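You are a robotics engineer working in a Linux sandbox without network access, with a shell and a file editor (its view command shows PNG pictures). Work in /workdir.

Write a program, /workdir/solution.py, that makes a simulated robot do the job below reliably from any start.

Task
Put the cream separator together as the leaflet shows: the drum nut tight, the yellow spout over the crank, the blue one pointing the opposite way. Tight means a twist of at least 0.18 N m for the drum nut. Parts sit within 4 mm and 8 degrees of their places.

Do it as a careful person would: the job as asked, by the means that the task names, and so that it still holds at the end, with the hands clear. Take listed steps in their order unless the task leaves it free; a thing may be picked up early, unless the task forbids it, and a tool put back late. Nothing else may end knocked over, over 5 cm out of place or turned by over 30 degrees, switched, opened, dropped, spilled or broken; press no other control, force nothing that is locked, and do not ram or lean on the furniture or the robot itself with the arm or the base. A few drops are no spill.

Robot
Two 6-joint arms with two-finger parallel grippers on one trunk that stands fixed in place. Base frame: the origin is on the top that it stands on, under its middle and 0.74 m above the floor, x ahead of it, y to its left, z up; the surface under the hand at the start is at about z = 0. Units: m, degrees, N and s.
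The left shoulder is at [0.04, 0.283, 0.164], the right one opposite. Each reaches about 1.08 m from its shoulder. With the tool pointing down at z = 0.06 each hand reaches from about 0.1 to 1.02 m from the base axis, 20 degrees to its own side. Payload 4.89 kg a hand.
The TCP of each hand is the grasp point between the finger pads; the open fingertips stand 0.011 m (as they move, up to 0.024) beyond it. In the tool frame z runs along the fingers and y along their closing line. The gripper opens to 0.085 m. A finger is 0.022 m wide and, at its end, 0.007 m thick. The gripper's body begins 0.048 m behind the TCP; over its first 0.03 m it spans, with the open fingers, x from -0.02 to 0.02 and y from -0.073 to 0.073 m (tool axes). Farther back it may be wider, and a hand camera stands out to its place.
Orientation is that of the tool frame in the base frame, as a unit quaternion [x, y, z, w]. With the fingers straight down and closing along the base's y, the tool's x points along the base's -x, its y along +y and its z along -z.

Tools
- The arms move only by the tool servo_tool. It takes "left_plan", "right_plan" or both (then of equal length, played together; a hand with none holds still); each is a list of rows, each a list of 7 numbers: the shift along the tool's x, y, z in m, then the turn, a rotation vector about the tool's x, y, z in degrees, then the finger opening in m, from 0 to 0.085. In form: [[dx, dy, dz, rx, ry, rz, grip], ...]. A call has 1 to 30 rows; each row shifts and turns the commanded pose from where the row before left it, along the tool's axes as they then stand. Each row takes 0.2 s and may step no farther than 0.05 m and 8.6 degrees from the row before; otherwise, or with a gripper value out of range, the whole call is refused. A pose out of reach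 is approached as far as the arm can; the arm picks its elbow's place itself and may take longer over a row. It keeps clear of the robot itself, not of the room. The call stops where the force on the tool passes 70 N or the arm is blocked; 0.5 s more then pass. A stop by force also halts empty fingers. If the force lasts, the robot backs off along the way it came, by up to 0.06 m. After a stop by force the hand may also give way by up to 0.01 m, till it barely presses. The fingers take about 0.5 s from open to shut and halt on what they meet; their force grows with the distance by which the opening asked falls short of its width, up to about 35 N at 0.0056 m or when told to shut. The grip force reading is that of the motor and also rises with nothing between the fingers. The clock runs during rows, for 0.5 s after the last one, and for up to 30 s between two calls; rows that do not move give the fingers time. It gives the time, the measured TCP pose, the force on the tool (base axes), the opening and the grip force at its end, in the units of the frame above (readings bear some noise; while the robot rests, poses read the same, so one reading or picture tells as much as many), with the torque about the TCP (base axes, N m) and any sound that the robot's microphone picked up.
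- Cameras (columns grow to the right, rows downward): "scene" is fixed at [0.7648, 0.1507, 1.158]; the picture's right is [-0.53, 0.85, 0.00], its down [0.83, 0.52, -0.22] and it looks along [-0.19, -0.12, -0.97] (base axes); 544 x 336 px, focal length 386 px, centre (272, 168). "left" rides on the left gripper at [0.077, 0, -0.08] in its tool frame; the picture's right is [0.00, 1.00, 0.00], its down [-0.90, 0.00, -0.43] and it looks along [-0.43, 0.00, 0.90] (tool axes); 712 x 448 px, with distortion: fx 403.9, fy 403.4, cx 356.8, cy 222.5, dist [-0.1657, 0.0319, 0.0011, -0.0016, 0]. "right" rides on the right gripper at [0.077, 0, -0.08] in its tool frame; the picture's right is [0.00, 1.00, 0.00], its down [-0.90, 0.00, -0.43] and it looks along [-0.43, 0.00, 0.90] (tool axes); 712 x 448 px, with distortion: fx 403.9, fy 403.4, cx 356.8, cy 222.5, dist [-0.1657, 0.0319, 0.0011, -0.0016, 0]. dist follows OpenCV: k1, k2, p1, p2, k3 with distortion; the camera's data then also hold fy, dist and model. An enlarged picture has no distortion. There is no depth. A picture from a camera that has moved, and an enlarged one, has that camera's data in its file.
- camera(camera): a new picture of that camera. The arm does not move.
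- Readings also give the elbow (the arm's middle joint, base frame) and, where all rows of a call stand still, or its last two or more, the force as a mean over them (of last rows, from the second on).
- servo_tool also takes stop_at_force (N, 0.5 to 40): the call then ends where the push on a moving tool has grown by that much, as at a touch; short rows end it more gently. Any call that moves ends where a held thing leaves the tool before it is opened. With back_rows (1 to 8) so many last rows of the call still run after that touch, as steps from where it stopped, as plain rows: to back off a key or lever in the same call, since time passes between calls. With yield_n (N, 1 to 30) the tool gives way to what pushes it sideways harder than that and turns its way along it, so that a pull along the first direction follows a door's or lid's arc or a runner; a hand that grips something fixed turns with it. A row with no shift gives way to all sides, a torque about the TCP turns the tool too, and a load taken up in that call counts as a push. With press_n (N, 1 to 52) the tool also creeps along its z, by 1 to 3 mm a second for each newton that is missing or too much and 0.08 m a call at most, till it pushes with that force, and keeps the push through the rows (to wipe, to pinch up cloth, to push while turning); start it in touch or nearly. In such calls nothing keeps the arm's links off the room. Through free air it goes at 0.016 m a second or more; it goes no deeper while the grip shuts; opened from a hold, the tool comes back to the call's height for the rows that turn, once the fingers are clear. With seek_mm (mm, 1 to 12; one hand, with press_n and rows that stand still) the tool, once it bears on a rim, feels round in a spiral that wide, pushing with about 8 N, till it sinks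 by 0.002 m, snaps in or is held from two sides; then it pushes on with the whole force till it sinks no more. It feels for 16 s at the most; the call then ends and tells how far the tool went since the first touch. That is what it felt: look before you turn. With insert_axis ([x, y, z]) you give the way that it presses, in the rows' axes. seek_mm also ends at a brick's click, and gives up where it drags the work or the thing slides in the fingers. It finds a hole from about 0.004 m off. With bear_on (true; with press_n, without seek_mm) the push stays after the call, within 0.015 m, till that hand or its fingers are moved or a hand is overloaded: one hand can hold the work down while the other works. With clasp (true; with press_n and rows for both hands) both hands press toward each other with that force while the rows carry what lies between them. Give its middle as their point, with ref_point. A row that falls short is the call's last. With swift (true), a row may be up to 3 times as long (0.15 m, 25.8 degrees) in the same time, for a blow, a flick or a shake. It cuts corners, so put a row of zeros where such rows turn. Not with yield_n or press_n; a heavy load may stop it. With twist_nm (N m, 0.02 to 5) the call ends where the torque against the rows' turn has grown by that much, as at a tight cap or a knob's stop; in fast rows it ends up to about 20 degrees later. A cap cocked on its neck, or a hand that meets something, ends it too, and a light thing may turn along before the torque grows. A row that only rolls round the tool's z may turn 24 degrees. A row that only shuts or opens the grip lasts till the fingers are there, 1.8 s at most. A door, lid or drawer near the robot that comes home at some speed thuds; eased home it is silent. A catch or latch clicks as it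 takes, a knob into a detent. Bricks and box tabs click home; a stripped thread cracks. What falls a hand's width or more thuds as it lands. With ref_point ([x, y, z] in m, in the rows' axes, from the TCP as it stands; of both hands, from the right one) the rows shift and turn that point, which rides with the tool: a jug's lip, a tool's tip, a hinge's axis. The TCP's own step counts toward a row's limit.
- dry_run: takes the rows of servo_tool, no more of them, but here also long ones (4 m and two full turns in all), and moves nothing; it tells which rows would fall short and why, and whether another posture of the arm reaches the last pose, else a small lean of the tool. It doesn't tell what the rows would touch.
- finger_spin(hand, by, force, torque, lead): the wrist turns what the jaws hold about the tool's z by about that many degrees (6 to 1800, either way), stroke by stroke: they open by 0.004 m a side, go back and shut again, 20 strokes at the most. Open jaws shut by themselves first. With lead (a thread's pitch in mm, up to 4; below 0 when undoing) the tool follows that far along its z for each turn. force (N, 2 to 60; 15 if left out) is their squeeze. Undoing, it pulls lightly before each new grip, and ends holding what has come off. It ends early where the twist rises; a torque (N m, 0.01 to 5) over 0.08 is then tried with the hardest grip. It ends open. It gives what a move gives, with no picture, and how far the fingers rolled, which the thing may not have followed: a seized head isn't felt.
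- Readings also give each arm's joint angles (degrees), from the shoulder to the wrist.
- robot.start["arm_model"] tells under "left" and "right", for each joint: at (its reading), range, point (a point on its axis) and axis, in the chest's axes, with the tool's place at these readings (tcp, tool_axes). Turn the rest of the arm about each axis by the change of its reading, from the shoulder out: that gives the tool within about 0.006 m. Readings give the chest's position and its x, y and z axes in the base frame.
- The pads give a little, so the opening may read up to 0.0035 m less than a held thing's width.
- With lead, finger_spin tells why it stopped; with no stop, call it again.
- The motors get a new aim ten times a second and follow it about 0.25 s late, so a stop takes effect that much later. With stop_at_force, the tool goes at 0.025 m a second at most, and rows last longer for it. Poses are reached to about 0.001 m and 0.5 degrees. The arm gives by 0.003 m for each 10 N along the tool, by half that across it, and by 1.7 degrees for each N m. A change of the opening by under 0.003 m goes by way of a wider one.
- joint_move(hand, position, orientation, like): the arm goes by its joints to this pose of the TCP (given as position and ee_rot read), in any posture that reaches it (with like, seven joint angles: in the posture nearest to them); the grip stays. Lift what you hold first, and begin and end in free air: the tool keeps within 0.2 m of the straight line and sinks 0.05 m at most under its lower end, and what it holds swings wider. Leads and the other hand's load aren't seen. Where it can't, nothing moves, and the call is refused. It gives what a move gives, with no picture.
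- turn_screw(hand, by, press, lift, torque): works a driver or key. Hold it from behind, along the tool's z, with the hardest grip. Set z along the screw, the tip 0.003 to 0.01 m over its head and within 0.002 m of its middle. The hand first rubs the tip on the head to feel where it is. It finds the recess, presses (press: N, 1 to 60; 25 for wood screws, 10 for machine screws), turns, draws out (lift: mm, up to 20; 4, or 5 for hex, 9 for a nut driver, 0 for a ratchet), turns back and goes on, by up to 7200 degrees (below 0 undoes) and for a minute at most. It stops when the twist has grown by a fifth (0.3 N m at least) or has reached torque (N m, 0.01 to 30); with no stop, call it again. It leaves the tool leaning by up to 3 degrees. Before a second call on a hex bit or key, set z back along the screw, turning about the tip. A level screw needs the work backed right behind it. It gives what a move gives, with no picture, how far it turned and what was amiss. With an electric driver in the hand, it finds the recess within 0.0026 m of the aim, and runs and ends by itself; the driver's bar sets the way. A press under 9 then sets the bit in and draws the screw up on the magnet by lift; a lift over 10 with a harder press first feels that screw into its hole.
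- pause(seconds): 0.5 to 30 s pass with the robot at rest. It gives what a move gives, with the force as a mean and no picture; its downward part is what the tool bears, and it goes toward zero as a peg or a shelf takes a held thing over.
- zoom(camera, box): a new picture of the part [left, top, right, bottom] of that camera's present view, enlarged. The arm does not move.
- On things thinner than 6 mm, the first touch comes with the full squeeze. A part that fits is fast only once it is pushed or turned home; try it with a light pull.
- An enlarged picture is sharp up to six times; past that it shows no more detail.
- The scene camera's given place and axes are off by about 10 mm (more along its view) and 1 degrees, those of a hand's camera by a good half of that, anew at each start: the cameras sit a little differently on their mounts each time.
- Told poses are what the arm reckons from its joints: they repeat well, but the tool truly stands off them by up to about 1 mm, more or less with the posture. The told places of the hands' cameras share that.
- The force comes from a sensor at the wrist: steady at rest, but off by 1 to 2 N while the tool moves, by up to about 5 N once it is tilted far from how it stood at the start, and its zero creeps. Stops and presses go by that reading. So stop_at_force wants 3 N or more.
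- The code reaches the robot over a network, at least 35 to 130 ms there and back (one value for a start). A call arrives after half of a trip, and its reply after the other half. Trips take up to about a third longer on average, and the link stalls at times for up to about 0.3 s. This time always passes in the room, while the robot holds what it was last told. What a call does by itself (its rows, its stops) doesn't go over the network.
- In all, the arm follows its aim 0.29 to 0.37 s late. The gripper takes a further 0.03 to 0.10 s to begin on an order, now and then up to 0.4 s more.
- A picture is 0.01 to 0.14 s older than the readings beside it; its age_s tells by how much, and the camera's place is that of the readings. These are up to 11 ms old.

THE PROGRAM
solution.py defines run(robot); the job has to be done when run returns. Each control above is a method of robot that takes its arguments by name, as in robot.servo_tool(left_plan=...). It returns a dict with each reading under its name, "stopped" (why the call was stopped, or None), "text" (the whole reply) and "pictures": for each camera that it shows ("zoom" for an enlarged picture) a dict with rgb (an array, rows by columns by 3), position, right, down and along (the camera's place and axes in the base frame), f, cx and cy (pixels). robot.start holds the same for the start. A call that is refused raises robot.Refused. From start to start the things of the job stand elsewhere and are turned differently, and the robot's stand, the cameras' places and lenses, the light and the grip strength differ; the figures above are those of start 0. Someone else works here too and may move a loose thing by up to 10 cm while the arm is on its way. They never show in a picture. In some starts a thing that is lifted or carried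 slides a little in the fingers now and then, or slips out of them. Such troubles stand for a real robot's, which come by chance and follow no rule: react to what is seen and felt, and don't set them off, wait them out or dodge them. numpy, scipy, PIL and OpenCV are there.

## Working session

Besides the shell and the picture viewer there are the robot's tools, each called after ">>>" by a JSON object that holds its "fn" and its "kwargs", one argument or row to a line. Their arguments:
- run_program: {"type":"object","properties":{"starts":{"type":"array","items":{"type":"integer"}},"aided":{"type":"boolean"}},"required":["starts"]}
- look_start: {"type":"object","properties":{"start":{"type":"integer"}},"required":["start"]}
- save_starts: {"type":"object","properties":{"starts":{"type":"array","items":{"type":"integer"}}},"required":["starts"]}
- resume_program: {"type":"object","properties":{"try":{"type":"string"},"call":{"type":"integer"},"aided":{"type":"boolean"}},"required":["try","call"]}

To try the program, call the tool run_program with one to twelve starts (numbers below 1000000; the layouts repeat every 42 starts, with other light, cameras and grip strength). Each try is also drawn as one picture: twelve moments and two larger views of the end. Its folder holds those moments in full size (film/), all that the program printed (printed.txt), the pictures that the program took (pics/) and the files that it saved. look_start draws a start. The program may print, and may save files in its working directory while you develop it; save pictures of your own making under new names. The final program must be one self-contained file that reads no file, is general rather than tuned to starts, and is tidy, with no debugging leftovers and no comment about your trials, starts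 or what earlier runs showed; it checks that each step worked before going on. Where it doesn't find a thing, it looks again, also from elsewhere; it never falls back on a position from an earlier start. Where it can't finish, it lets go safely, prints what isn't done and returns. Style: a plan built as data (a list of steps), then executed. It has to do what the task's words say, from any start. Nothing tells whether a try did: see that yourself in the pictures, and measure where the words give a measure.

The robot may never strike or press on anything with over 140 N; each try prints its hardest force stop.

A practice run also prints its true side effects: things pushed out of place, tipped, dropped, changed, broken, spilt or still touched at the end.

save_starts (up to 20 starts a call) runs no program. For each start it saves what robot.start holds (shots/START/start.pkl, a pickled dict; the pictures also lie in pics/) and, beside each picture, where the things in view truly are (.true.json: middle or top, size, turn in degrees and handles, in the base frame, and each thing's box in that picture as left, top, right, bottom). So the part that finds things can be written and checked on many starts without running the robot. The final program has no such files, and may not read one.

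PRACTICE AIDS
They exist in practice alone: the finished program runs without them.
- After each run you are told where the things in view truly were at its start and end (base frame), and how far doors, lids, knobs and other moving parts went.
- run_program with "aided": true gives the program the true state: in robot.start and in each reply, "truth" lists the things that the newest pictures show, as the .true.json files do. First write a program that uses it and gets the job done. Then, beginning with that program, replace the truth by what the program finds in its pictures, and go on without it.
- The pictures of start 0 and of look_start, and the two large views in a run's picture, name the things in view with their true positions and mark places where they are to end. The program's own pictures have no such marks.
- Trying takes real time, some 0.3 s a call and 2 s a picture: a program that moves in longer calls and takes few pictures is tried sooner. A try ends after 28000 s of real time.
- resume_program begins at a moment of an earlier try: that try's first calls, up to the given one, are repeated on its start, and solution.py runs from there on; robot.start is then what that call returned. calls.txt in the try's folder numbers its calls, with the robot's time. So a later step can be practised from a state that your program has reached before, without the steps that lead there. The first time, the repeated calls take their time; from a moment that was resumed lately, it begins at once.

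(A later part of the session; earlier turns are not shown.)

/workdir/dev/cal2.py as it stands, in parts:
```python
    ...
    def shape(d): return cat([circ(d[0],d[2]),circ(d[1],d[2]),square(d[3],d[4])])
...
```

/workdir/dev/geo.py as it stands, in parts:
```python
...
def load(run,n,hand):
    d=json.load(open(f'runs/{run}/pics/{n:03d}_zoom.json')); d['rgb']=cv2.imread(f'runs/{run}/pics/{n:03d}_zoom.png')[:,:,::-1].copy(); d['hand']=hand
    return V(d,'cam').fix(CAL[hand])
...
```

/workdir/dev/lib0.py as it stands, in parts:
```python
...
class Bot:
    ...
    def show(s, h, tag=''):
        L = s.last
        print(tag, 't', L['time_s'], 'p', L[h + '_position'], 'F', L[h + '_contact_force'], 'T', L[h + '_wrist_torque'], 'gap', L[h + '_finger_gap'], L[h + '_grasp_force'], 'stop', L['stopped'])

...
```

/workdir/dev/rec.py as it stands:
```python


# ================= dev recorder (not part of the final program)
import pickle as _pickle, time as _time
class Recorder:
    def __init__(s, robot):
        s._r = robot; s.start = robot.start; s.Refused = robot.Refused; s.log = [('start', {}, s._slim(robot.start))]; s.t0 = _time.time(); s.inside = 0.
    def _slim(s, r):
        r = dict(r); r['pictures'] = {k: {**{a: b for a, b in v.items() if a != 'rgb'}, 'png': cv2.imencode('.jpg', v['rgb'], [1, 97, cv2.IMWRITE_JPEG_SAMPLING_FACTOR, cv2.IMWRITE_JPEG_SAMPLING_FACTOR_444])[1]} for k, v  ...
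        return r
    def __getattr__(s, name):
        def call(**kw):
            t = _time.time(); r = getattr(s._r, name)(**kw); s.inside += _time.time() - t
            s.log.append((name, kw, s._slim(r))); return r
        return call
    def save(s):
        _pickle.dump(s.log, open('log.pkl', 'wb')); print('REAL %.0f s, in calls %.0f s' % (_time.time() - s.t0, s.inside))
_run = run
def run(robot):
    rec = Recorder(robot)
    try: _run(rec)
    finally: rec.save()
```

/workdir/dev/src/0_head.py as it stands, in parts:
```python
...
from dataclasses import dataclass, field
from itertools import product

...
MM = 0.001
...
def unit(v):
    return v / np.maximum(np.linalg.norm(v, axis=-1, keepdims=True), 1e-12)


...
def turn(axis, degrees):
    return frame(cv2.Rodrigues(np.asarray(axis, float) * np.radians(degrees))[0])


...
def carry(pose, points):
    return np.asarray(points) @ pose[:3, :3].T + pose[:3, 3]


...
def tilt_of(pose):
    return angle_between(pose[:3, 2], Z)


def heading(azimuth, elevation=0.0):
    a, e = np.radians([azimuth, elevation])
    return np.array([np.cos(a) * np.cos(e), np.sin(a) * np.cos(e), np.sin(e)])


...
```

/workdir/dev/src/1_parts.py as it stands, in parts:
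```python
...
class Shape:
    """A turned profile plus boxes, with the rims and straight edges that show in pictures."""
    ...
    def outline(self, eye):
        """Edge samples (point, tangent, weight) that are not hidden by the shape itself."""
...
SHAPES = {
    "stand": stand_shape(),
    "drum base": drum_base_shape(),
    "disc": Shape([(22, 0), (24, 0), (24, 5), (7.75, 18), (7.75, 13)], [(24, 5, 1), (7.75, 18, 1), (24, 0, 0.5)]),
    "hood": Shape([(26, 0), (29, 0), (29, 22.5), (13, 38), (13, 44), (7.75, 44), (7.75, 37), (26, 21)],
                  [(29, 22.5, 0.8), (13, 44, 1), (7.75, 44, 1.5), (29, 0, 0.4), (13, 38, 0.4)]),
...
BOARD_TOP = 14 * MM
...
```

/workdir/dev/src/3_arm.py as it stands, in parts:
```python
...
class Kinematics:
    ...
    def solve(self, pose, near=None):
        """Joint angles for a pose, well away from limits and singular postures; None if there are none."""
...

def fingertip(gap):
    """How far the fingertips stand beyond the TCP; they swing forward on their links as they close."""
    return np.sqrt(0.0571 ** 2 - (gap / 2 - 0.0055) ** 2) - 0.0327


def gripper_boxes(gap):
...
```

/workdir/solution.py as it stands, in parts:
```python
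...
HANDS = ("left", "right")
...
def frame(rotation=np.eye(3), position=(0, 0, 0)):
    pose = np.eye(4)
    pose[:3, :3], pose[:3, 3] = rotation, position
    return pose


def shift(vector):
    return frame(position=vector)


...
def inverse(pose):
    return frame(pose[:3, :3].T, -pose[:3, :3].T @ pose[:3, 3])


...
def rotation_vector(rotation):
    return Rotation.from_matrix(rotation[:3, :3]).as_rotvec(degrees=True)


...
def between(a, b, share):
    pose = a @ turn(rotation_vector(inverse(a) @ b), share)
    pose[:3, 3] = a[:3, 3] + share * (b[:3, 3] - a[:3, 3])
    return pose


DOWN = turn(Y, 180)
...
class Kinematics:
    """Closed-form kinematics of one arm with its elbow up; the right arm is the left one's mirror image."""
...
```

View /workdir/runs/005_start0/film.png

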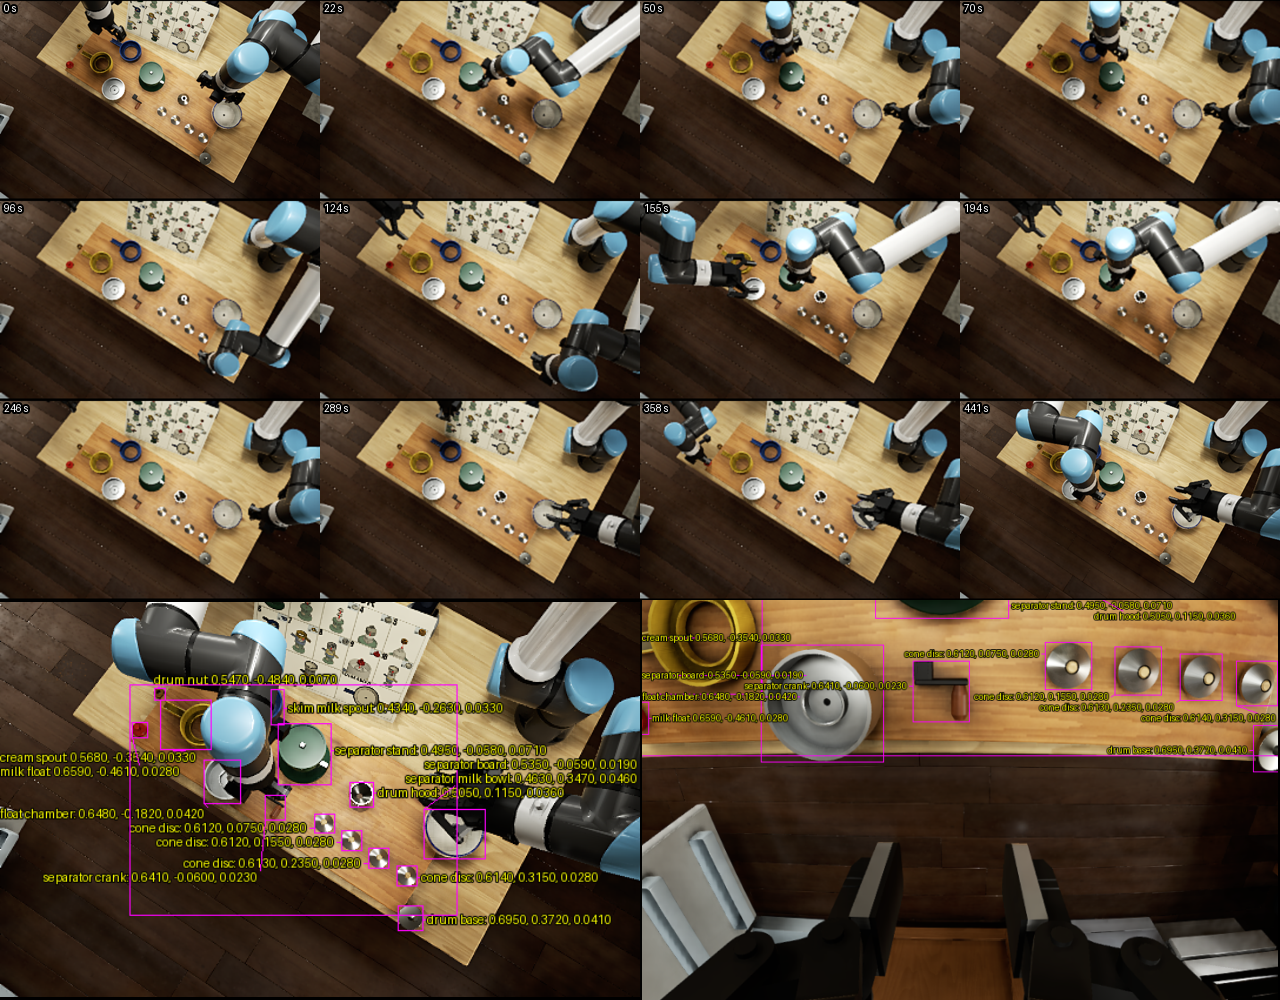

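```bash
cd /workdir && cat > dev/e5.py <<'E'
def run(robot):
    last = dict(robot.start)
    K = {h: Kinematics(h, robot.start['arm_model'][h], np.array(robot.start['chest position'])) for h in HANDS}
    def pose(h): return frame(Rotation.from_quat(last[h + '_ee_rot']).as_matrix(), last[h + '_position'])
    cmd = {h: pose(h) for h in HANDS}
    still = [0, 0, 0, 0, 0, 0, .085]
    def go(h, T, **kw):
        A = cmd[h]
        n = int(max(np.linalg.norm(A[:3, 3] - T[:3, 3]) / .045, np.linalg.norm(rotation_vector(inverse(A) @ T)) / 7)) + 1
        ps = [between(A, T, t) for t in np.linspace(0, 1, n + 1)]
        rows = [[*map(float, (inverse(a) @ b)[:3, 3]), *map(float, rotation_vector(inverse(a) @ b)), .085] for a, b in zip(ps, ps[1:])]
        last.update(robot.servo_tool(**{h + '_plan': rows}, **kw)); cmd[h] = T
        e = lambda: (np.round((pose(h) - T)[:3, 3] * 1000, 1).tolist(), np.round(rotation_vector(inverse(T) @ pose(h)), 1).tolist())
        a = e(); last.update(robot.pause(seconds=.5)); b = e()
        r = robot.zoom(camera='scene', box=[0, 0, 544, 336])
        lf = [t for t in r['truth'] if 'leaflet' in t['name']]
        print(h, T[:3, 3].round(2), last[h + '_joint angles'][:2], a, b[0], last['stopped'], [(t['centre'], t['yaw'], t['tilt']) for t in lf])
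    th = {t['name']: t for t in robot.start['truth']}
    if th['separator stand']['centre'][1] > 0:
        h = 'left'; L = [(.74, .34, .3), (.74, .34, .2), (.74, .34, .09), (.74, .34, .3), (.48, .47, .3), (.48, .47, .14), (.65, .42, .07), (.65, .18, .12), (.5, .3, .35)]
    else:
        h = 'right'; L = [(.74, -.41, .3), (.74, -.41, .2), (.74, -.41, .06), (.74, -.41, .3), (.58, -.51, .3), (.58, -.51, .08), (.58, -.32, .1), (.68, -.08, .2), (.68, -.08, .06), (.68, -.2, .35)]
    for p in L: go(h, shift(p) @ DOWN)
E
cat dev/src/*.py dev/e5.py dev/rec.py > solution.py
```

```text
(no output)
```

>>> {"fn": "run_program", "kwargs": {
  "starts": [3,16],
  "aided": true
}}

```text
start 3: the program ran to its end; ended at 26 s after 27 calls; force stops 0; side effects: none; picture: runs/008_start3/film.png
truly, at the start (base frame, m): separator stand middle [0.537, 0.052, 0.071], turned 89.0 degrees; drum base middle [0.555, 0.182, 0.055], turned 102.0 degrees; cone disc middle [0.653, 0.184, 0.028], turned 89.0 degrees; cone disc middle [0.654, 0.264, 0.028], turned 89.0 degrees; cone disc middle [0.655, 0.344, 0.028], turned 89.0 degrees; cone disc middle [0.656, 0.424, 0.028], turned 89.0 degrees; drum hood middle [0.737, 0.336, 0.036], turned -68.0 degrees; skim milk spout middle [0.475, -0.154, 0.033], turned -91.0 degrees; cream spout middle [0.574, -0.251, 0.033], turned 89.0 degrees; float chamber middle [0.717, -0.1, 0.042], turned -14.0 degrees; milk float middle [0.732, -0.355, 0.028], turned 66.0 degrees; separator milk bowl middle [0.481, 0.475, 0.043], turned 119.0 degrees; separator crank middle [0.683, 0.048, 0.023], turned 89.0 degrees; drum nut middle [0.763, 0.008, 0.007], turned -22.0 degrees; cream separator leaflet middle [0.244, 0.084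, 0.133], turned 102.0 degrees; separator board middle [0.577, 0.05, 0.019], turned 89.0 degrees
truly, at the end (base frame, m): separator stand middle [0.537, 0.052, 0.071], turned 89.0 degrees; drum base middle [0.555, 0.182, 0.055], turned 102.0 degrees; cone disc middle [0.653, 0.184, 0.028], turned 89.0 degrees; cone disc middle [0.654, 0.264, 0.028], turned 89.0 degrees; cone disc middle [0.655, 0.344, 0.028], turned 89.0 degrees; cone disc middle [0.656, 0.424, 0.028], turned 89.0 degrees; drum hood middle [0.737, 0.336, 0.036], turned -68.0 degrees; skim milk spout middle [0.475, -0.154, 0.033], turned -91.0 degrees; cream spout middle [0.574, -0.251, 0.033], turned 89.0 degrees; float chamber middle [0.717, -0.1, 0.042], turned -14.0 degrees; milk float middle [0.732, -0.355, 0.028], turned 66.0 degrees; separator milk bowl middle [0.481, 0.475, 0.043], turned 119.0 degrees; separator crank middle [0.683, 0.048, 0.023], turned 89.0 degrees; drum nut middle [0.763, 0.008, 0.007], turned -22.0 degrees; cream separator leaflet middle [0.263, 0.058, 0.133], turned 101.0 degrees; separator board middle [0.577, 0.05, 0.019], turned 89.0 degrees
left [0.74 0.34 0.3 ] [-4.6, 25.0] ([1.1, 0.3, -0.2], [0.0, 0.2, 0.0]) [0.0, 0.2, 0.1] None [([0.255, 0.074, 0.133], 101.0, 0)]
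left [0.74 0.34 0.2 ] [-4.6, 27.0] ([0.3, 0.0, 0.2], [0.0, 0.1, 0.0]) [0.2, 0.0, 0.4] None [([0.257, 0.068, 0.133], 101.0, 0)]
left [0.74 0.34 0.09] [-4.6, 32.5] ([-0.4, -0.1, 0.2], [0.0, 0.1, 0.0]) [-0.4, -0.1, 0.5] None [([0.262, 0.058, 0.133], 101.0, 0)]
left [0.74 0.34 0.3 ] [-4.6, 25.0] ([0.0, -0.3, 0.3], [0.0, -0.1, 0.0]) [0.0, -0.3, 0.1] None [([0.262, 0.058, 0.133], 101.0, 0)]
left [0.48 0.47 0.3 ] [-25.2, -12.0] ([-0.1, 0.0, -0.5], [0.1, -0.1, -0.0]) [0.4, -0.1, -0.4] None [([0.262, 0.058, 0.133], 101.0, 0)]
left [0.48 0.47 0.14] [-25.3, -4.3] ([0.9, 0.7, 0.3], [0.0, 0.1, 0.0]) [0.6, 0.6, 0.0] None [([0.263, 0.058, 0.133], 101.0, 0)]
left [0.65 0.42 0.07] [-13.1, 23.2] ([0.4, -0.2, -0.4], [-0.1, 0.3, 0.1]) [0.2, 0.2, 0.0] None [([0.263, 0.058, 0.133], 101.0, 0)]
left [0.65 0.18 0.12] [10.0, 24.8] ([-0.2, -0.4, -0.1], [-0.2, 0.0, 0.0]) [-0.1, 0.1, -0.1] None [([0.263, 0.058, 0.133], 101.0, 0)]
left [0.5  0.3  0.35] [-1.8, -7.5] ([0.0, -0.1, -0.1], [0.1, -0.2, -0.0]) [0.3, -0.3, -0.2] None [([0.263, 0.058, 0.133], 101.0, 0)]
REAL 40 s, in calls 40 s

start 16: the program ran to its end; ended at 29 s after 30 calls; force stops 0; side effects: none; picture: runs/008_start16/film.png
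truly, at the start (base frame, m): separator stand middle [0.538, -0.079, 0.071], turned 89.0 degrees; drum base middle [0.551, 0.104, 0.055], turned 174.0 degrees; cone disc middle [0.654, 0.054, 0.028], turned 89.0 degrees; cone disc middle [0.655, 0.134, 0.028], turned 89.0 degrees; cone disc middle [0.656, 0.214, 0.028], turned 89.0 degrees; cone disc middle [0.657, 0.294, 0.028], turned 89.0 degrees; drum hood middle [0.466, 0.126, 0.036], turned 82.0 degrees; skim milk spout middle [0.476, -0.284, 0.033], turned -91.0 degrees; cream spout middle [0.581, -0.507, 0.033], turned -77.0 degrees; float chamber middle [0.694, -0.222, 0.042], turned 84.0 degrees; milk float middle [0.591, -0.315, 0.028], turned 127.0 degrees; separator milk bowl middle [0.476, 0.279, 0.046], turned -163.0 degrees; separator crank middle [0.684, -0.083, 0.023], turned 89.0 degrees; drum nut middle [0.737, -0.413, 0.021], turned 90.0 degrees; separator board middle [0.578, -0.08, 0.019], turned 89.0 degrees; cream separator leaflet middle [0.234, -0.16, 0.133], turned 89.0 degrees
truly, at the end (base frame, m): separator stand middle [0.538, -0.079, 0.071], turned 89.0 degrees; drum base middle [0.551, 0.104, 0.055], turned 174.0 degrees; cone disc middle [0.654, 0.054, 0.028], turned 89.0 degrees; cone disc middle [0.655, 0.134, 0.028], turned 89.0 degrees; cone disc middle [0.656, 0.214, 0.028], turned 89.0 degrees; cone disc middle [0.657, 0.294, 0.028], turned 89.0 degrees; drum hood middle [0.466, 0.126, 0.036], turned 82.0 degrees; skim milk spout middle [0.476, -0.284, 0.033], turned -91.0 degrees; cream spout middle [0.581, -0.507, 0.033], turned -77.0 degrees; float chamber middle [0.694, -0.222, 0.042], turned 84.0 degrees; milk float middle [0.591, -0.315, 0.028], turned 127.0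 degrees; separator milk bowl middle [0.476, 0.279, 0.046], turned -163.0 degrees; separator crank middle [0.684, -0.083, 0.023], turned 89.0 degrees; drum nut middle [0.737, -0.413, 0.021], turned 90.0 degrees; separator board middle [0.578, -0.08, 0.019], turned 89.0 degrees
right [ 0.74 -0.41  0.3 ] [-10.5, 24.4] ([1.1, -0.3, 0.0], [-0.1, 0.1, 0.0]) [0.8, 0.0, 0.0] None []
right [ 0.74 -0.41  0.2 ] [-10.5, 26.4] ([0.3, -0.3, 0.0], [0.0, 0.0, 0.1]) [0.3, -0.3, -0.1] None []
right [ 0.74 -0.41  0.06] [-10.5, 34.1] ([0.4, -0.4, -0.1], [0.0, 0.0, 0.1]) [0.3, -0.3, 0.2] None []
right [ 0.74 -0.41  0.3 ] [-10.5, 24.3] ([0.2, -0.1, 0.7], [0.0, -0.1, 0.1]) [0.1, -0.3, 0.2] None []
right [ 0.58 -0.51  0.3 ] [-24.5, 2.9] ([0.5, 0.1, 0.2], [-0.1, -0.2, 0.1]) [0.6, 0.2, 0.2] None []
right [ 0.58 -0.51  0.08] [-24.5, 15.0] ([-0.1, -0.2, 0.3], [0.0, 0.1, 0.1]) [-0.1, -0.2, 0.4] None []
right [ 0.58 -0.32  0.1 ] [-3.8, 13.4] ([0.1, 0.1, 0.2], [0.2, 0.0, 0.1]) [0.2, -0.2, 0.2] None [([0.252, -0.163, 0.133], 93.0, 0)]
right [ 0.68 -0.08  0.2 ] [17.8, 30.0] ([-0.1, 0.6, -0.2], [0.1, 0.0, -0.0]) [-0.1, 0.2, -0.1] None [([0.252, -0.163, 0.133], 93.0, 0)]
right [ 0.68 -0.08  0.06] [17.8, 37.3] ([0.0, 0.2, -0.3], [0.0, 0.0, 0.0]) [0.0, 0.2, 0.0] None [([0.252, -0.163, 0.133], 93.0, 0)]
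right [ 0.68 -0.2   0.35] [7.8, 21.1] ([-0.2, 0.1, -0.6], [-0.1, -0.1, 0.1]) [0.0, 0.3, -0.7] None []
REAL 48 s, in calls 48 s
```

```bash
cd /workdir
python3 - <<'E'
import pickle,numpy as np,glob
from scipy.spatial.transform import Rotation as R
for i in (0,1,2,3,44,45,50):
    s=pickle.load(open(f'shots/{i}/start.pkl','rb'))
    for h in ('left',):
        p=s['pictures'][h]; T=R.from_quat(s[h+'_ee_rot']).as_matrix()
        print(i,h,np.round(T.T@(np.array(p['position'])-s[h+'_position']),4),np.round(T.T@p['along'],4),np.round(T.T@p['right'],4),p['f'],p['cx'],p['cy'],p['dist'],p['rgb'].shape, s['chest position'])
print(p.keys())
ims=[]
import cv2
for i in list(range(0,20))+list(range(42,46)):
    s=pickle.load(open(f'shots/{i}/start.pkl','rb')); ims.append(cv2.resize(s['pictures']['right']['rgb'][:,:,::-1],(316,199),interpolation=cv2.INTER_AREA))
cv2.imwrite('/tmp/a.png',np.vstack([np.hstack(ims[i:i+6]) for i in range(0,24,6)]))
E
```

```text
0 left [ 0.0778  0.0006 -0.0805] [-0.431   0.0017  0.9024] [ 0.0011  1.     -0.0013] 403.9 356.8 222.5 [-0.1657  0.0319  0.0011 -0.0016  0.    ] (448, 712, 3) [0.0, 0.0, 0.164]
1 left [ 0.0759 -0.0001 -0.08  ] [-4.302e-01 -6.000e-04  9.028e-01] [6.e-04 1.e+00 9.e-04] 403.9 356.8 222.5 [-0.1657  0.0319  0.0011 -0.0016  0.    ] (448, 712, 3) [0.0, -0.0, 0.164]
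2 left [ 0.0762  0.0003 -0.0805] [-0.4311 -0.0011  0.9023] [5.0e-04 1.0e+00 1.5e-03] 403.9 356.8 222.5 [-0.1657  0.0319  0.0011 -0.0016  0.    ] (448, 712, 3) [-0.0001, -0.0001, 0.1639]
3 left [ 0.0761  0.0005 -0.0802] [-0.4311  0.      0.9024] [-8.e-04  1.e+00 -5.e-04] 403.9 356.8 222.5 [-0.1657  0.0319  0.0011 -0.0016  0.    ] (448, 712, 3) [0.0001, 0.0001, 0.1641]
44 left [ 0.0762 -0.0004 -0.0801] [-0.431  -0.0019  0.9024] [-1.e-04  1.e+00  2.e-03] 403.9 356.8 222.5 [-0.1657  0.0319  0.0011 -0.0016  0.    ] (448, 712, 3) [-0.0, 0.0, 0.164]
45 left [ 0.0762 -0.0001 -0.0802] [-0.4296 -0.0015  0.903 ] [-2.0e-04  1.0e+00  1.6e-03] 403.9 356.8 222.5 [-0.1657  0.0319  0.0011 -0.0016  0.    ] (448, 712, 3) [0.0, -0.0, 0.1641]
50 left [ 0.0795  0.001  -0.0792] [-4.312e-01 -6.000e-04  9.023e-01] [-7.e-04  1.e+00  2.e-04] 403.9 356.8 222.5 [-0.1657  0.0319  0.0011 -0.0016  0.    ] (448, 712, 3) [0.0001, 0.0001, 0.1639]
dict_keys(['position', 'right', 'down', 'along', 'f', 'cx', 'cy', 'fy', 'dist', 'model', 'age_s', 'rgb'])
```

View /tmp/a.png

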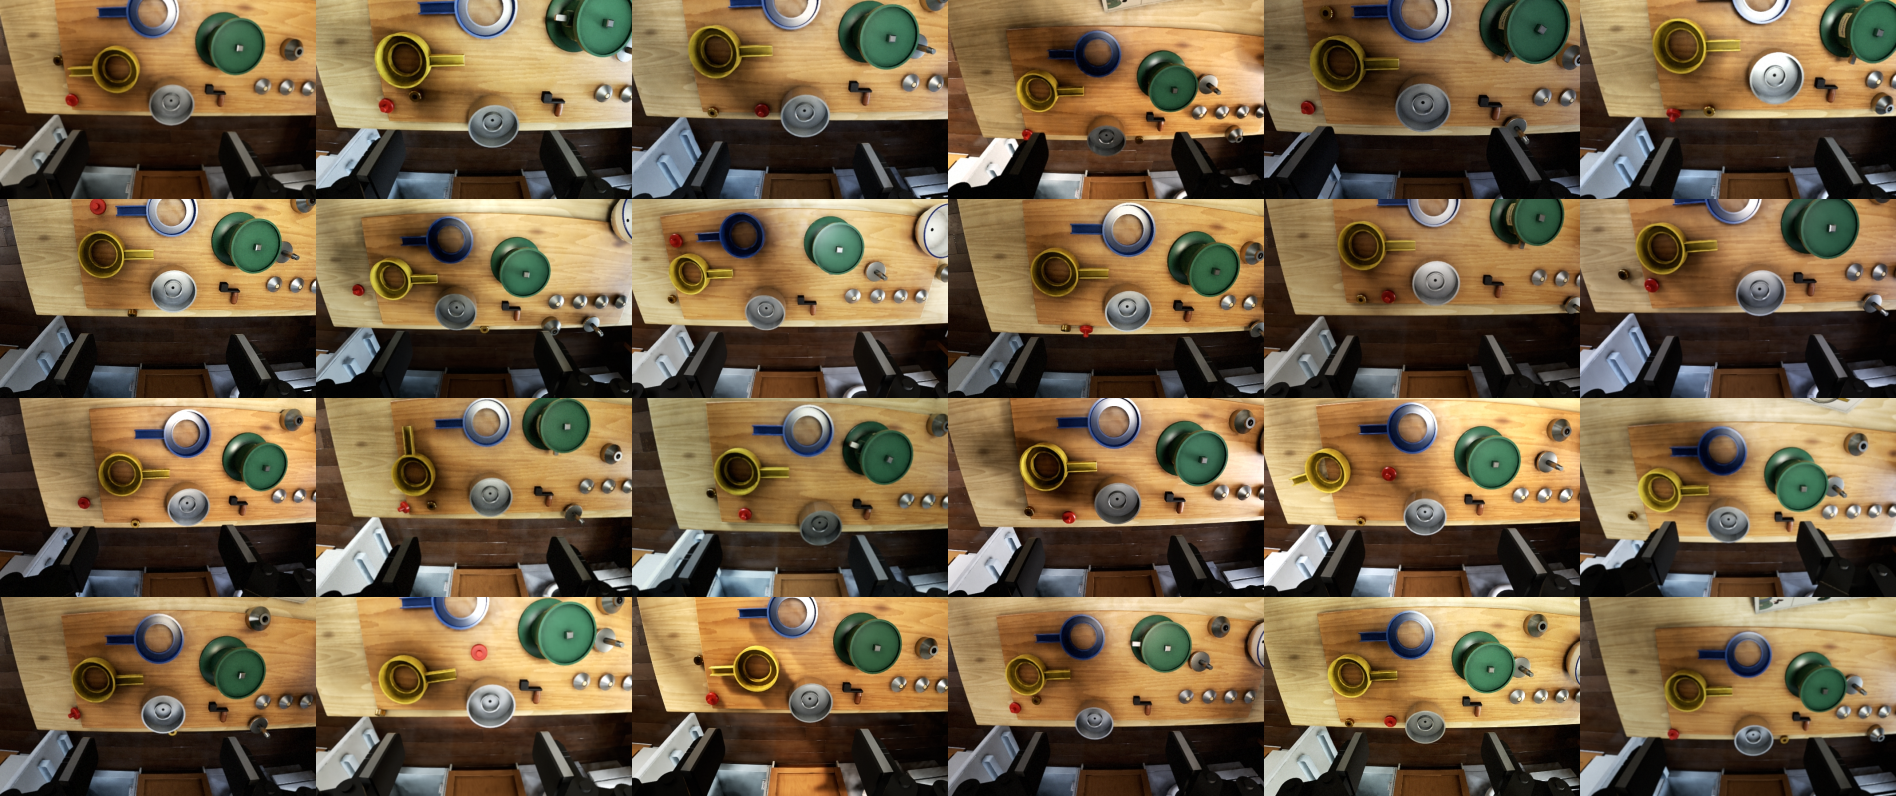

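```bash
cd /workdir && cat > dev/src/2_vision.py <<'E'
# ---------------------------------------------------------------- seeing

CAMERA_MOUNT = frame(np.stack([Y, np.cross(heading(180, 64.5) * [1, 0, 1], Y), heading(180, 64.5) * [1, 0, 1]], 1),
                     (0.0769, 0, -0.0803))


@dataclass(eq=False)
class Thing:
    name: str
    shape: Shape
    pose: np.ndarray = None

    @property
    def middle(self):
        return carry(self.pose, self.shape.middle)

    @property
    def skin(self):
        return carry(self.pose, self.shape.skin)

    def at(self, pose):
        return Thing(self.name, self.shape, pose)

    def distance(self, points):
        return self.shape.distance(carry(inverse(self.pose), points))

    def hides(self, points, eye):
        back = inverse(self.pose)
        return self.shape.hides(carry(back, points), carry(back, eye))


@dataclass(eq=False)
class Camera:
    """Where a hand's camera sits in the tool's frame."""
    mount: np.ndarray = field(default_factory=CAMERA_MOUNT.copy)


def edge_field(image):
    """Per pixel the direction of the edge as (cos, sin) of twice its angle, fading where it is faint."""
    across, down = (cv2.Sobel(image, -1, *order, scale=1 / 8) for order in ((1, 0), (0, 1)))
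    cosine, sine = (across ** 2 - down ** 2).sum(2), (2 * across * down).sum(2)
    strength = np.hypot(cosine, sine)
    scale = strength + np.float32(np.clip(6 * np.median(strength), 0.009 ** 2, 0.03 ** 2))
    return cv2.GaussianBlur(np.dstack([cosine / scale, sine / scale, np.ones_like(scale)]), (0, 0), 0.8)


class View:
    """One undistorted picture of a hand camera."""

    def __init__(self, picture, camera, tcp, gap):
        left, _, right = np.linalg.svd(np.stack([picture[axis] for axis in ("right", "down", "along")], 1))
        self.tool = frame(left @ right @ CAMERA_MOUNT[:3, :3].T, tcp)
        self.camera, self.rgb = camera, picture["rgb"]
        self.fingers = Thing("fingers", gripper_shape(gap), self.tool)
        self.focal, self.centre = picture["f"], np.array([picture["cx"], picture["cy"]]) - 0.5
        self.image = cv2.GaussianBlur(np.sqrt(self.rgb / np.float32(255) + 0.01), (0, 0), 0.9)
        self.fields, level = [], self.image
        for _ in range(4):
            self.fields.append(edge_field(level))
            level = cv2.pyrDown(level)

    @property
    def pose(self):
        return self.tool @ self.camera.mount

    def project(self, points):
        local = carry(inverse(self.pose), points)
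        return local[..., :2] / np.maximum(local[..., 2:], 0.01) * self.focal + self.centre

    def shows(self, points, margin=0.0):
        """Which points lie in the picture, or within a margin (m) of it."""
        pixels = self.project(points)
        slack = (margin * self.scale(points) - 3)[..., None]
        return ((pixels > -slack) & (pixels < np.array(self.rgb.shape[1::-1]) + slack)).all(-1)

    def scale(self, points):
        return self.focal / np.maximum((points - self.pose[:3, 3]) @ self.pose[:3, 2], 0.01)

    def sight(self, thing, others=(), margin=0.0):
        """A thing's edges as this picture would show them: points, pixels, normals and weights that sum to
        the share of the outline that is in view."""
        eye = self.pose[:3, 3]
        edges = thing.shape.outline(carry(inverse(thing.pose), eye))
        points, weights = carry(thing.pose, edges[:, :3]), edges[:, 6] / edges[:, 6].sum()
        keep = self.shows(points, margin)
        for other in (self.fingers, *others):
            if other is not thing and keep.any():
                keep[keep] = ~other.hides(points[keep], eye)
        points, tangents = points[keep], edges[keep, 3:6] @ thing.pose[:3, :3].T
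        pixels = self.project(points)
        along = unit(self.project(points + 0.1 * MM * tangents) - pixels)
        return points, pixels, along[:, ::-1] * [-1, 1], weights[keep]

    def nearest_edges(self, pixels, normals, reach):
        """How far along each normal (px) the picture's edge lies, and how clear it is (0 to 1)."""
        steps = np.arange(-reach - 1.5, reach + 1.6, 0.5)
        profile = 0
        for aside in (-1.5, 0, 1.5):
            spots = (pixels + aside * normals[:, ::-1] * [1, -1])[:, None] + steps[:, None] * normals[:, None]
            profile += cv2.remap(self.image, spots.astype(np.float32), None, cv2.INTER_CUBIC,
                                 borderMode=cv2.BORDER_REPLICATE) / 3
        slope = np.linalg.norm(profile[:, 2:] - profile[:, :-2], axis=2)
        before, here, after = slope[:, :-2], slope[:, 1:-1], slope[:, 2:]
        merit = np.minimum(here, 0.05) * np.exp(-(steps[2:-2] / reach) ** 2 * 1.4) * (here > before) * (here >= after)
        best = np.arange(len(pixels)), merit.argmax(1)
        between_steps = (before - after)[best] / (2 * (before - 2 * here + after)[best] - 1e-9)
        clarity = np.clip((here[best] - 0.005) / 0.02, 0, 1) * (merit[best] > 0)
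        return steps[2:-2][best[1]] + 0.5 * np.clip(between_steps, -1, 1), clarity

    def agreement(self, points, normals, weights, offsets, step):
        """For each offset of an outline: how well the picture's edges run along it, and how much of it shows."""
        level = int(np.clip(np.round(np.log2(step * self.scale(points.mean(0)) / 1.8)), 0, len(self.fields) - 1))
        local = carry(inverse(self.pose), points).astype(np.float32)
        moved = (offsets @ self.pose[:3, :3]).astype(np.float32)
        zoom = np.float32(self.focal / 2 ** level) / np.maximum(local[:, 2, None] + moved[:, 2], 0.01)
        maps = [(local[:, i, None] + moved[:, i]) * zoom + np.float32(self.centre[i] / 2 ** level) for i in (0, 1)]
        found = cv2.remap(self.fields[level], *maps, cv2.INTER_LINEAR)
        wanted = weights * np.array([normals[:, 0] ** 2 - normals[:, 1] ** 2, 2 * normals[:, 0] * normals[:, 1]])
        return wanted[0] @ found[..., 0] + wanted[1] @ found[..., 1], weights @ found[..., 2]

    def colour(self, points):
        """The typical colour at these points, as shares of red, green and blue."""
        column, row = self.project(points[self.shows(points)]).astype(int).T
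        colours = self.rgb[row, column] + 3.0
        return np.median(colours / colours.sum(1, keepdims=True), axis=0) if len(row) else np.full(3, 1 / 3)


def lattice(reach, step, axes=(X, Y)):
    ticks = np.arange(-round(reach / step), round(reach / step) + 1) * step
    return np.stack(np.meshgrid(*[ticks] * len(axes)), -1).reshape(-1, len(axes)) @ np.array(axes)


def scan(thing, views, reach, step, others=(), axes=(X, Y)):
    """Slides a thing's outline over the pictures; gives the best score and the thing at that place."""
    offsets = lattice(reach, step, axes)
    total, shown = np.zeros(len(offsets)), 0.2
    for view in views:
        if view.shows(thing.middle, thing.shape.radius / 2 + reach):
            points, _, normals, weights = view.sight(thing, others, margin=reach)
            if len(points) > 5:
                few = slice(None, None, len(points) // 70 + 1)
                agree, share = view.agreement(points[few], normals[few], weights[few] * few.step, offsets, step)
                total, shown = total + agree, shown + share
    score = total / shown
    return score.max(), thing.at(shift(offsets[score.argmax()]) @ thing.pose)


def twist(change):
    return frame(cv2.Rodrigues(change[:3])[0], change[3:])


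def fit(things, views, pivot, turns, shifts, others=(), calibrate=None, reaches=(5, 3, 2, 2)):
    """Moves things as one body until their edges lie on those in the pictures.

    The body turns and shifts about the pivot frame; turns (degrees) and shifts (mm) tell how unsure each of its
    axes is. A camera given as `calibrate` has its mount adjusted too."""
    spread = np.concatenate([np.radians(turns), np.array(shifts) * MM, np.radians([0.8] * 3), [5 * MM] * 3])
    change, starts = np.zeros(12), [inverse(pivot) @ thing.pose for thing in things]
    mount = calibrate and calibrate.mount
    for reach in reaches:
        matches = []
        for view, thing in product(views, things):
            points, pixels, normals, weights = view.sight(thing, [*things, *others])
            if len(points):
                offsets, clarity = view.nearest_edges(pixels, normals, reach)
                matches.append((view, carry(inverse(pivot @ twist(change[:6])), points), normals,
                                (pixels * normals).sum(1) + offsets, clarity * weights * 40))
        for _ in range(4):
            matrix, vector, body = np.diag(spread ** -2), -change / spread ** 2, pivot @ twist(change[:6])
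            for view, local, normals, targets, weights in matches:
                points = carry(body, local)
                seen = carry(inverse(view.pose), points)
                error = (view.project(points) * normals).sum(1) - targets
                pull = np.column_stack([normals, -(normals * seen[:, :2]).sum(1) / seen[:, 2]]) * view.focal / seen[:, 2:]
                on_body = pull @ view.pose[:3, :3].T @ pivot[:3, :3]
                on_camera = -pull * (view.camera is calibrate)
                slopes = np.hstack([np.cross(local, on_body), on_body, np.cross(seen, on_camera), on_camera])
                noise = 0.5 + 0.06 * MM * view.scale(points)
                weights = weights / noise ** 2 / (1 + (error / (0.4 * reach)) ** 2)
                matrix += slopes.T * weights @ slopes
                vector -= slopes.T @ (weights * error)
            change += np.linalg.solve(matrix, vector)
            for thing, start in zip(things, starts):
                thing.pose = pivot @ twist(change[:6]) @ start
            if calibrate:
                calibrate.mount = mount @ twist(change[6:])


def likeness(thing, views, others=()):
    """From 0 to 1, how much of a thing's outline the pictures bear out; and how much of it they show."""
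    total = shown = 0.0
    for view in views:
        points, pixels, normals, weights = view.sight(thing, others)
        if len(points) > 5:
            tolerance = 0.8 + 0.2 * MM * view.scale(points)
            offsets, clarity = view.nearest_edges(pixels, normals, round(2 * tolerance.max()))
            close = weights * np.sqrt(clarity) * np.exp(-(offsets / tolerance) ** 4)
            agree, _ = view.agreement(points, normals, close, np.zeros((1, 3)), 0.25 * MM)
            total, shown = total + agree[0], shown + weights.sum()
    return total / (shown + 0.05), shown
E
python3 - <<'E'
import re
p='/workdir/dev/src/2_vision.py'; s=open(p).read()
s=s.replace('''CAMERA_MOUNT = frame(np.stack([Y, np.cross(heading(180, 64.5) * [1, 0, 1], Y), heading(180, 64.5) * [1, 0, 1]], 1),
                     (0.0769, 0, -0.0803))''','''CAMERA_MOUNT = shift([0.0769, 0, -0.0803]) @ turn(Y, -25.5) @ turn(Z, 90)''')
open(p,'w').write(s)
p='/workdir/dev/src/3_arm.py'; s=open(p).read()
i=s.index('def fingertip'); tail=s[i:]; open(p,'w').write(s[:i].rstrip()+'\n\n\n')
p='/workdir/dev/src/1_parts.py'; s=open(p).read().rstrip()+'\n\n\n'+tail.rstrip()+'''


@lru_cache(maxsize=None)
def gripper_at(millimetres):
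    return Shape(boxes=gripper_boxes(millimetres * MM))


def gripper_shape(gap):
    return gripper_at(round(gap / MM))


'''
open(p,'w').write(s)
p='/workdir/dev/src/0_head.py'; s=open(p).read().replace('from itertools','from functools import lru_cache\nfrom itertools'); open(p,'w').write(s)
E
echo >> dev/src/2_vision.py; echo >> dev/src/2_vision.py
cat > dev/ld.py <<'E'
# loads the sources into this namespace + dev helpers
import glob,pickle,sys,time
exec(compile('\n'.join(open(f).read() for f in sorted(glob.glob('/workdir/dev/src/*.py'))),'ALL','exec'))
open('/tmp/ALL.py','w').write('\n'.join(open(f).read() for f in sorted(glob.glob('/workdir/dev/src/*.py'))))
np.set_printoptions(precision=2,suppress=True,linewidth=200)
def load_views(run,cams=None):
    L=pickle.load(open(f'/workdir/runs/{run}/log.pkl','rb')); cams=cams or {h:Camera() for h in HANDS}; last={}; V=[]; T={}
    for i,(n,k,r) in enumerate(L):
        if 'left_position' in r: last=r
        if n=='zoom' and k['camera'] in HANDS:
            p=dict(r['pictures']['zoom']); p['rgb']=cv2.imdecode(p['png'],1); h=k['camera']
            v=View(p,cams[h],last[h+'_position'],last[h+'_finger_gap']); v.hand=h; v.call=i; v.truth=r.get('truth'); V.append(v)
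        for t in r.get('truth') or []:
            T.setdefault(t['name']+(' %.2f'%t['centre'][1] if t['name']=='cone disc' else ''),t)
    return V,cams,T,L
def overlay(v,things,others=(),gam=.6,scale=1):
    im=((v.rgb[:,:,::-1]/255.)**gam*255).astype(np.uint8)
    if scale!=1: im=cv2.resize(im,None,fx=scale,fy=scale)
    for t in things:
        _,px,_,_=v.sight(t,[*things,*others])
        for u in (px+.5)*scale-.5: cv2.circle(im,(int(round(u[0]*8)),int(round(u[1]*8))),7,(255,0,255) if 'stand' in t.name else (0,255,0),-1,cv2.LINE_AA,3)
    return im
def sheet(ims,cols,out='/tmp/a.png',scale=1.):
    h,w=ims[0].shape[:2]; ims=[cv2.resize(i,(int(w*scale),int(h*scale)),interpolation=cv2.INTER_AREA) for i in ims]
    while len(ims)%cols: ims.append(ims[0]*0)
    cv2.imwrite(out,np.vstack([np.hstack(ims[i:i+cols]) for i in range(0,len(ims),cols)]))
def desc(T): return '%s tilt %.1f yaw %.1f'%((T[:3,3]*1000).round(1),tilt_of(T),np.degrees(np.arctan2(T[1,0],T[0,0])))
E
cat > dev/t1.py <<'E'
exec(open('/workdir/dev/ld.py').read())
print(CAMERA_MOUNT)
for st in (3,4,9,13):
    V,cams,T,L=load_views(f'007_start{st}'); V=V[:14]
    print(st,T['separator stand']['centre'],T['separator stand']['yaw'])
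    for h in HANDS:
        t0=time.time(); vs=[v for v in V if v.hand==h]
        stand=Thing('stand',SHAPES['stand'],shift([0,0,BOARD_TOP]))
        sc,stand=max((scan(stand.at(shift([x,y,BOARD_TOP])),vs[:4],.06,.004) for x in (.42,.54) for y in (-.12,0,.12)),key=lambda r:r[0])
        print(h,'coarse',round(sc,2),desc(stand.pose),round(time.time()-t0,1))
        # per view estimates
        for v in vs:
            s,t=scan(stand,[v],.016,.001); print('   ',round(s,2),(t.pose[:3,3]*1000).round(0),end='')
        print()
E
python3 dev/t1.py
```

```text
[[ 0.   -0.9  -0.43  0.08]
 [ 1.    0.    0.    0.  ]
 [ 0.   -0.43  0.9  -0.08]
 [ 0.    0.    0.    1.  ]]
3 [0.537, 0.052, 0.071] 89.0
left coarse 0.58 [532.  52.  14.] tilt 0.0 yaw 0.0 0.1
    0.5 [529.  52.  14.]    0.0 [516.  36.  14.]    0.54 [531.  52.  14.]    0.0 [516.  36.  14.]    0.44 [535.  60.  14.]    0.46 [532.  49.  14.]    0.47 [537.  45.  14.]
right coarse 0.55 [532.  52.  14.] tilt 0.0 yaw 0.0 0.1
    0.0 [516.  36.  14.]    0.54 [533.  54.  14.]    0.0 [516.  36.  14.]    0.56 [534.  53.  14.]    0.54 [533.  50.  14.]    0.51 [535.  54.  14.]    0.49 [540.  52.  14.]
4 [0.482, 0.016, 0.071] -23.0
left coarse 0.53 [488.  24.  14.] tilt 0.0 yaw 0.0 0.1
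    0.52 [487.  24.  14.]    0.0 [472.   8.  14.]    0.41 [489.  25.  14.]    0.0 [472.   8.  14.]    0.44 [484.   9.  14.]    0.5 [485.  22.  14.]    0.44 [480.  22.  14.]
right coarse 0.54 [468.  16.  14.] tilt 0.0 yaw 0.0 0.1
    0.0 [452.   0.  14.]    0.51 [471.  17.  14.]    0.0 [452.   0.  14.]    0.37 [467.  21.  14.]    0.35 [484.   4.  14.]    0.36 [471.  10.  14.]    0.29 [473.  30.  14.]
9 [0.53, -0.008, 0.071] 89.0
left coarse 0.6 [532. -12.  14.] tilt 0.0 yaw 0.0 0.1
    0.54 [533. -16.  14.]    0.0 [516. -28.  14.]    0.61 [531. -14.  14.]    0.0 [516. -28.  14.]    0.56 [527. -11.  14.]    0.64 [532. -13.  14.]    0.57 [534.  -9.  14.]
right coarse 0.62 [532.  -8.  14.] tilt 0.0 yaw 0.0 0.1
    0.0 [516. -24.  14.]    0.58 [534.  -7.  14.]    0.0 [516. -24.  14.]    0.62 [532.  -7.  14.]    0.53 [528.  -9.  14.]    0.57 [533.  -8.  14.]    0.53 [534. -13.  14.]
13 [0.475, -0.094, 0.071] 6.0
left coarse 0.51 [480. -92.  14.] tilt 0.0 yaw 0.0 0.1
    0.57 [479. -93.  14.]    0.0 [ 464. -108.   14.]    0.36 [481. -92.  14.]    0.0 [ 464. -108.   14.]    0.46 [ 471. -102.   14.]    0.5 [480. -95.  14.]    0.47 [479. -88.  14.]
right coarse 0.59 [480. -88.  14.] tilt 0.0 yaw 0.0 0.1
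    0.0 [ 464. -104.   14.]    0.66 [479. -86.  14.]    0.0 [ 464. -104.   14.]    0.54 [478. -86.  14.]    0.51 [467. -90.  14.]    0.62 [477. -87.  14.]    0.55 [481. -97.  14.]
```

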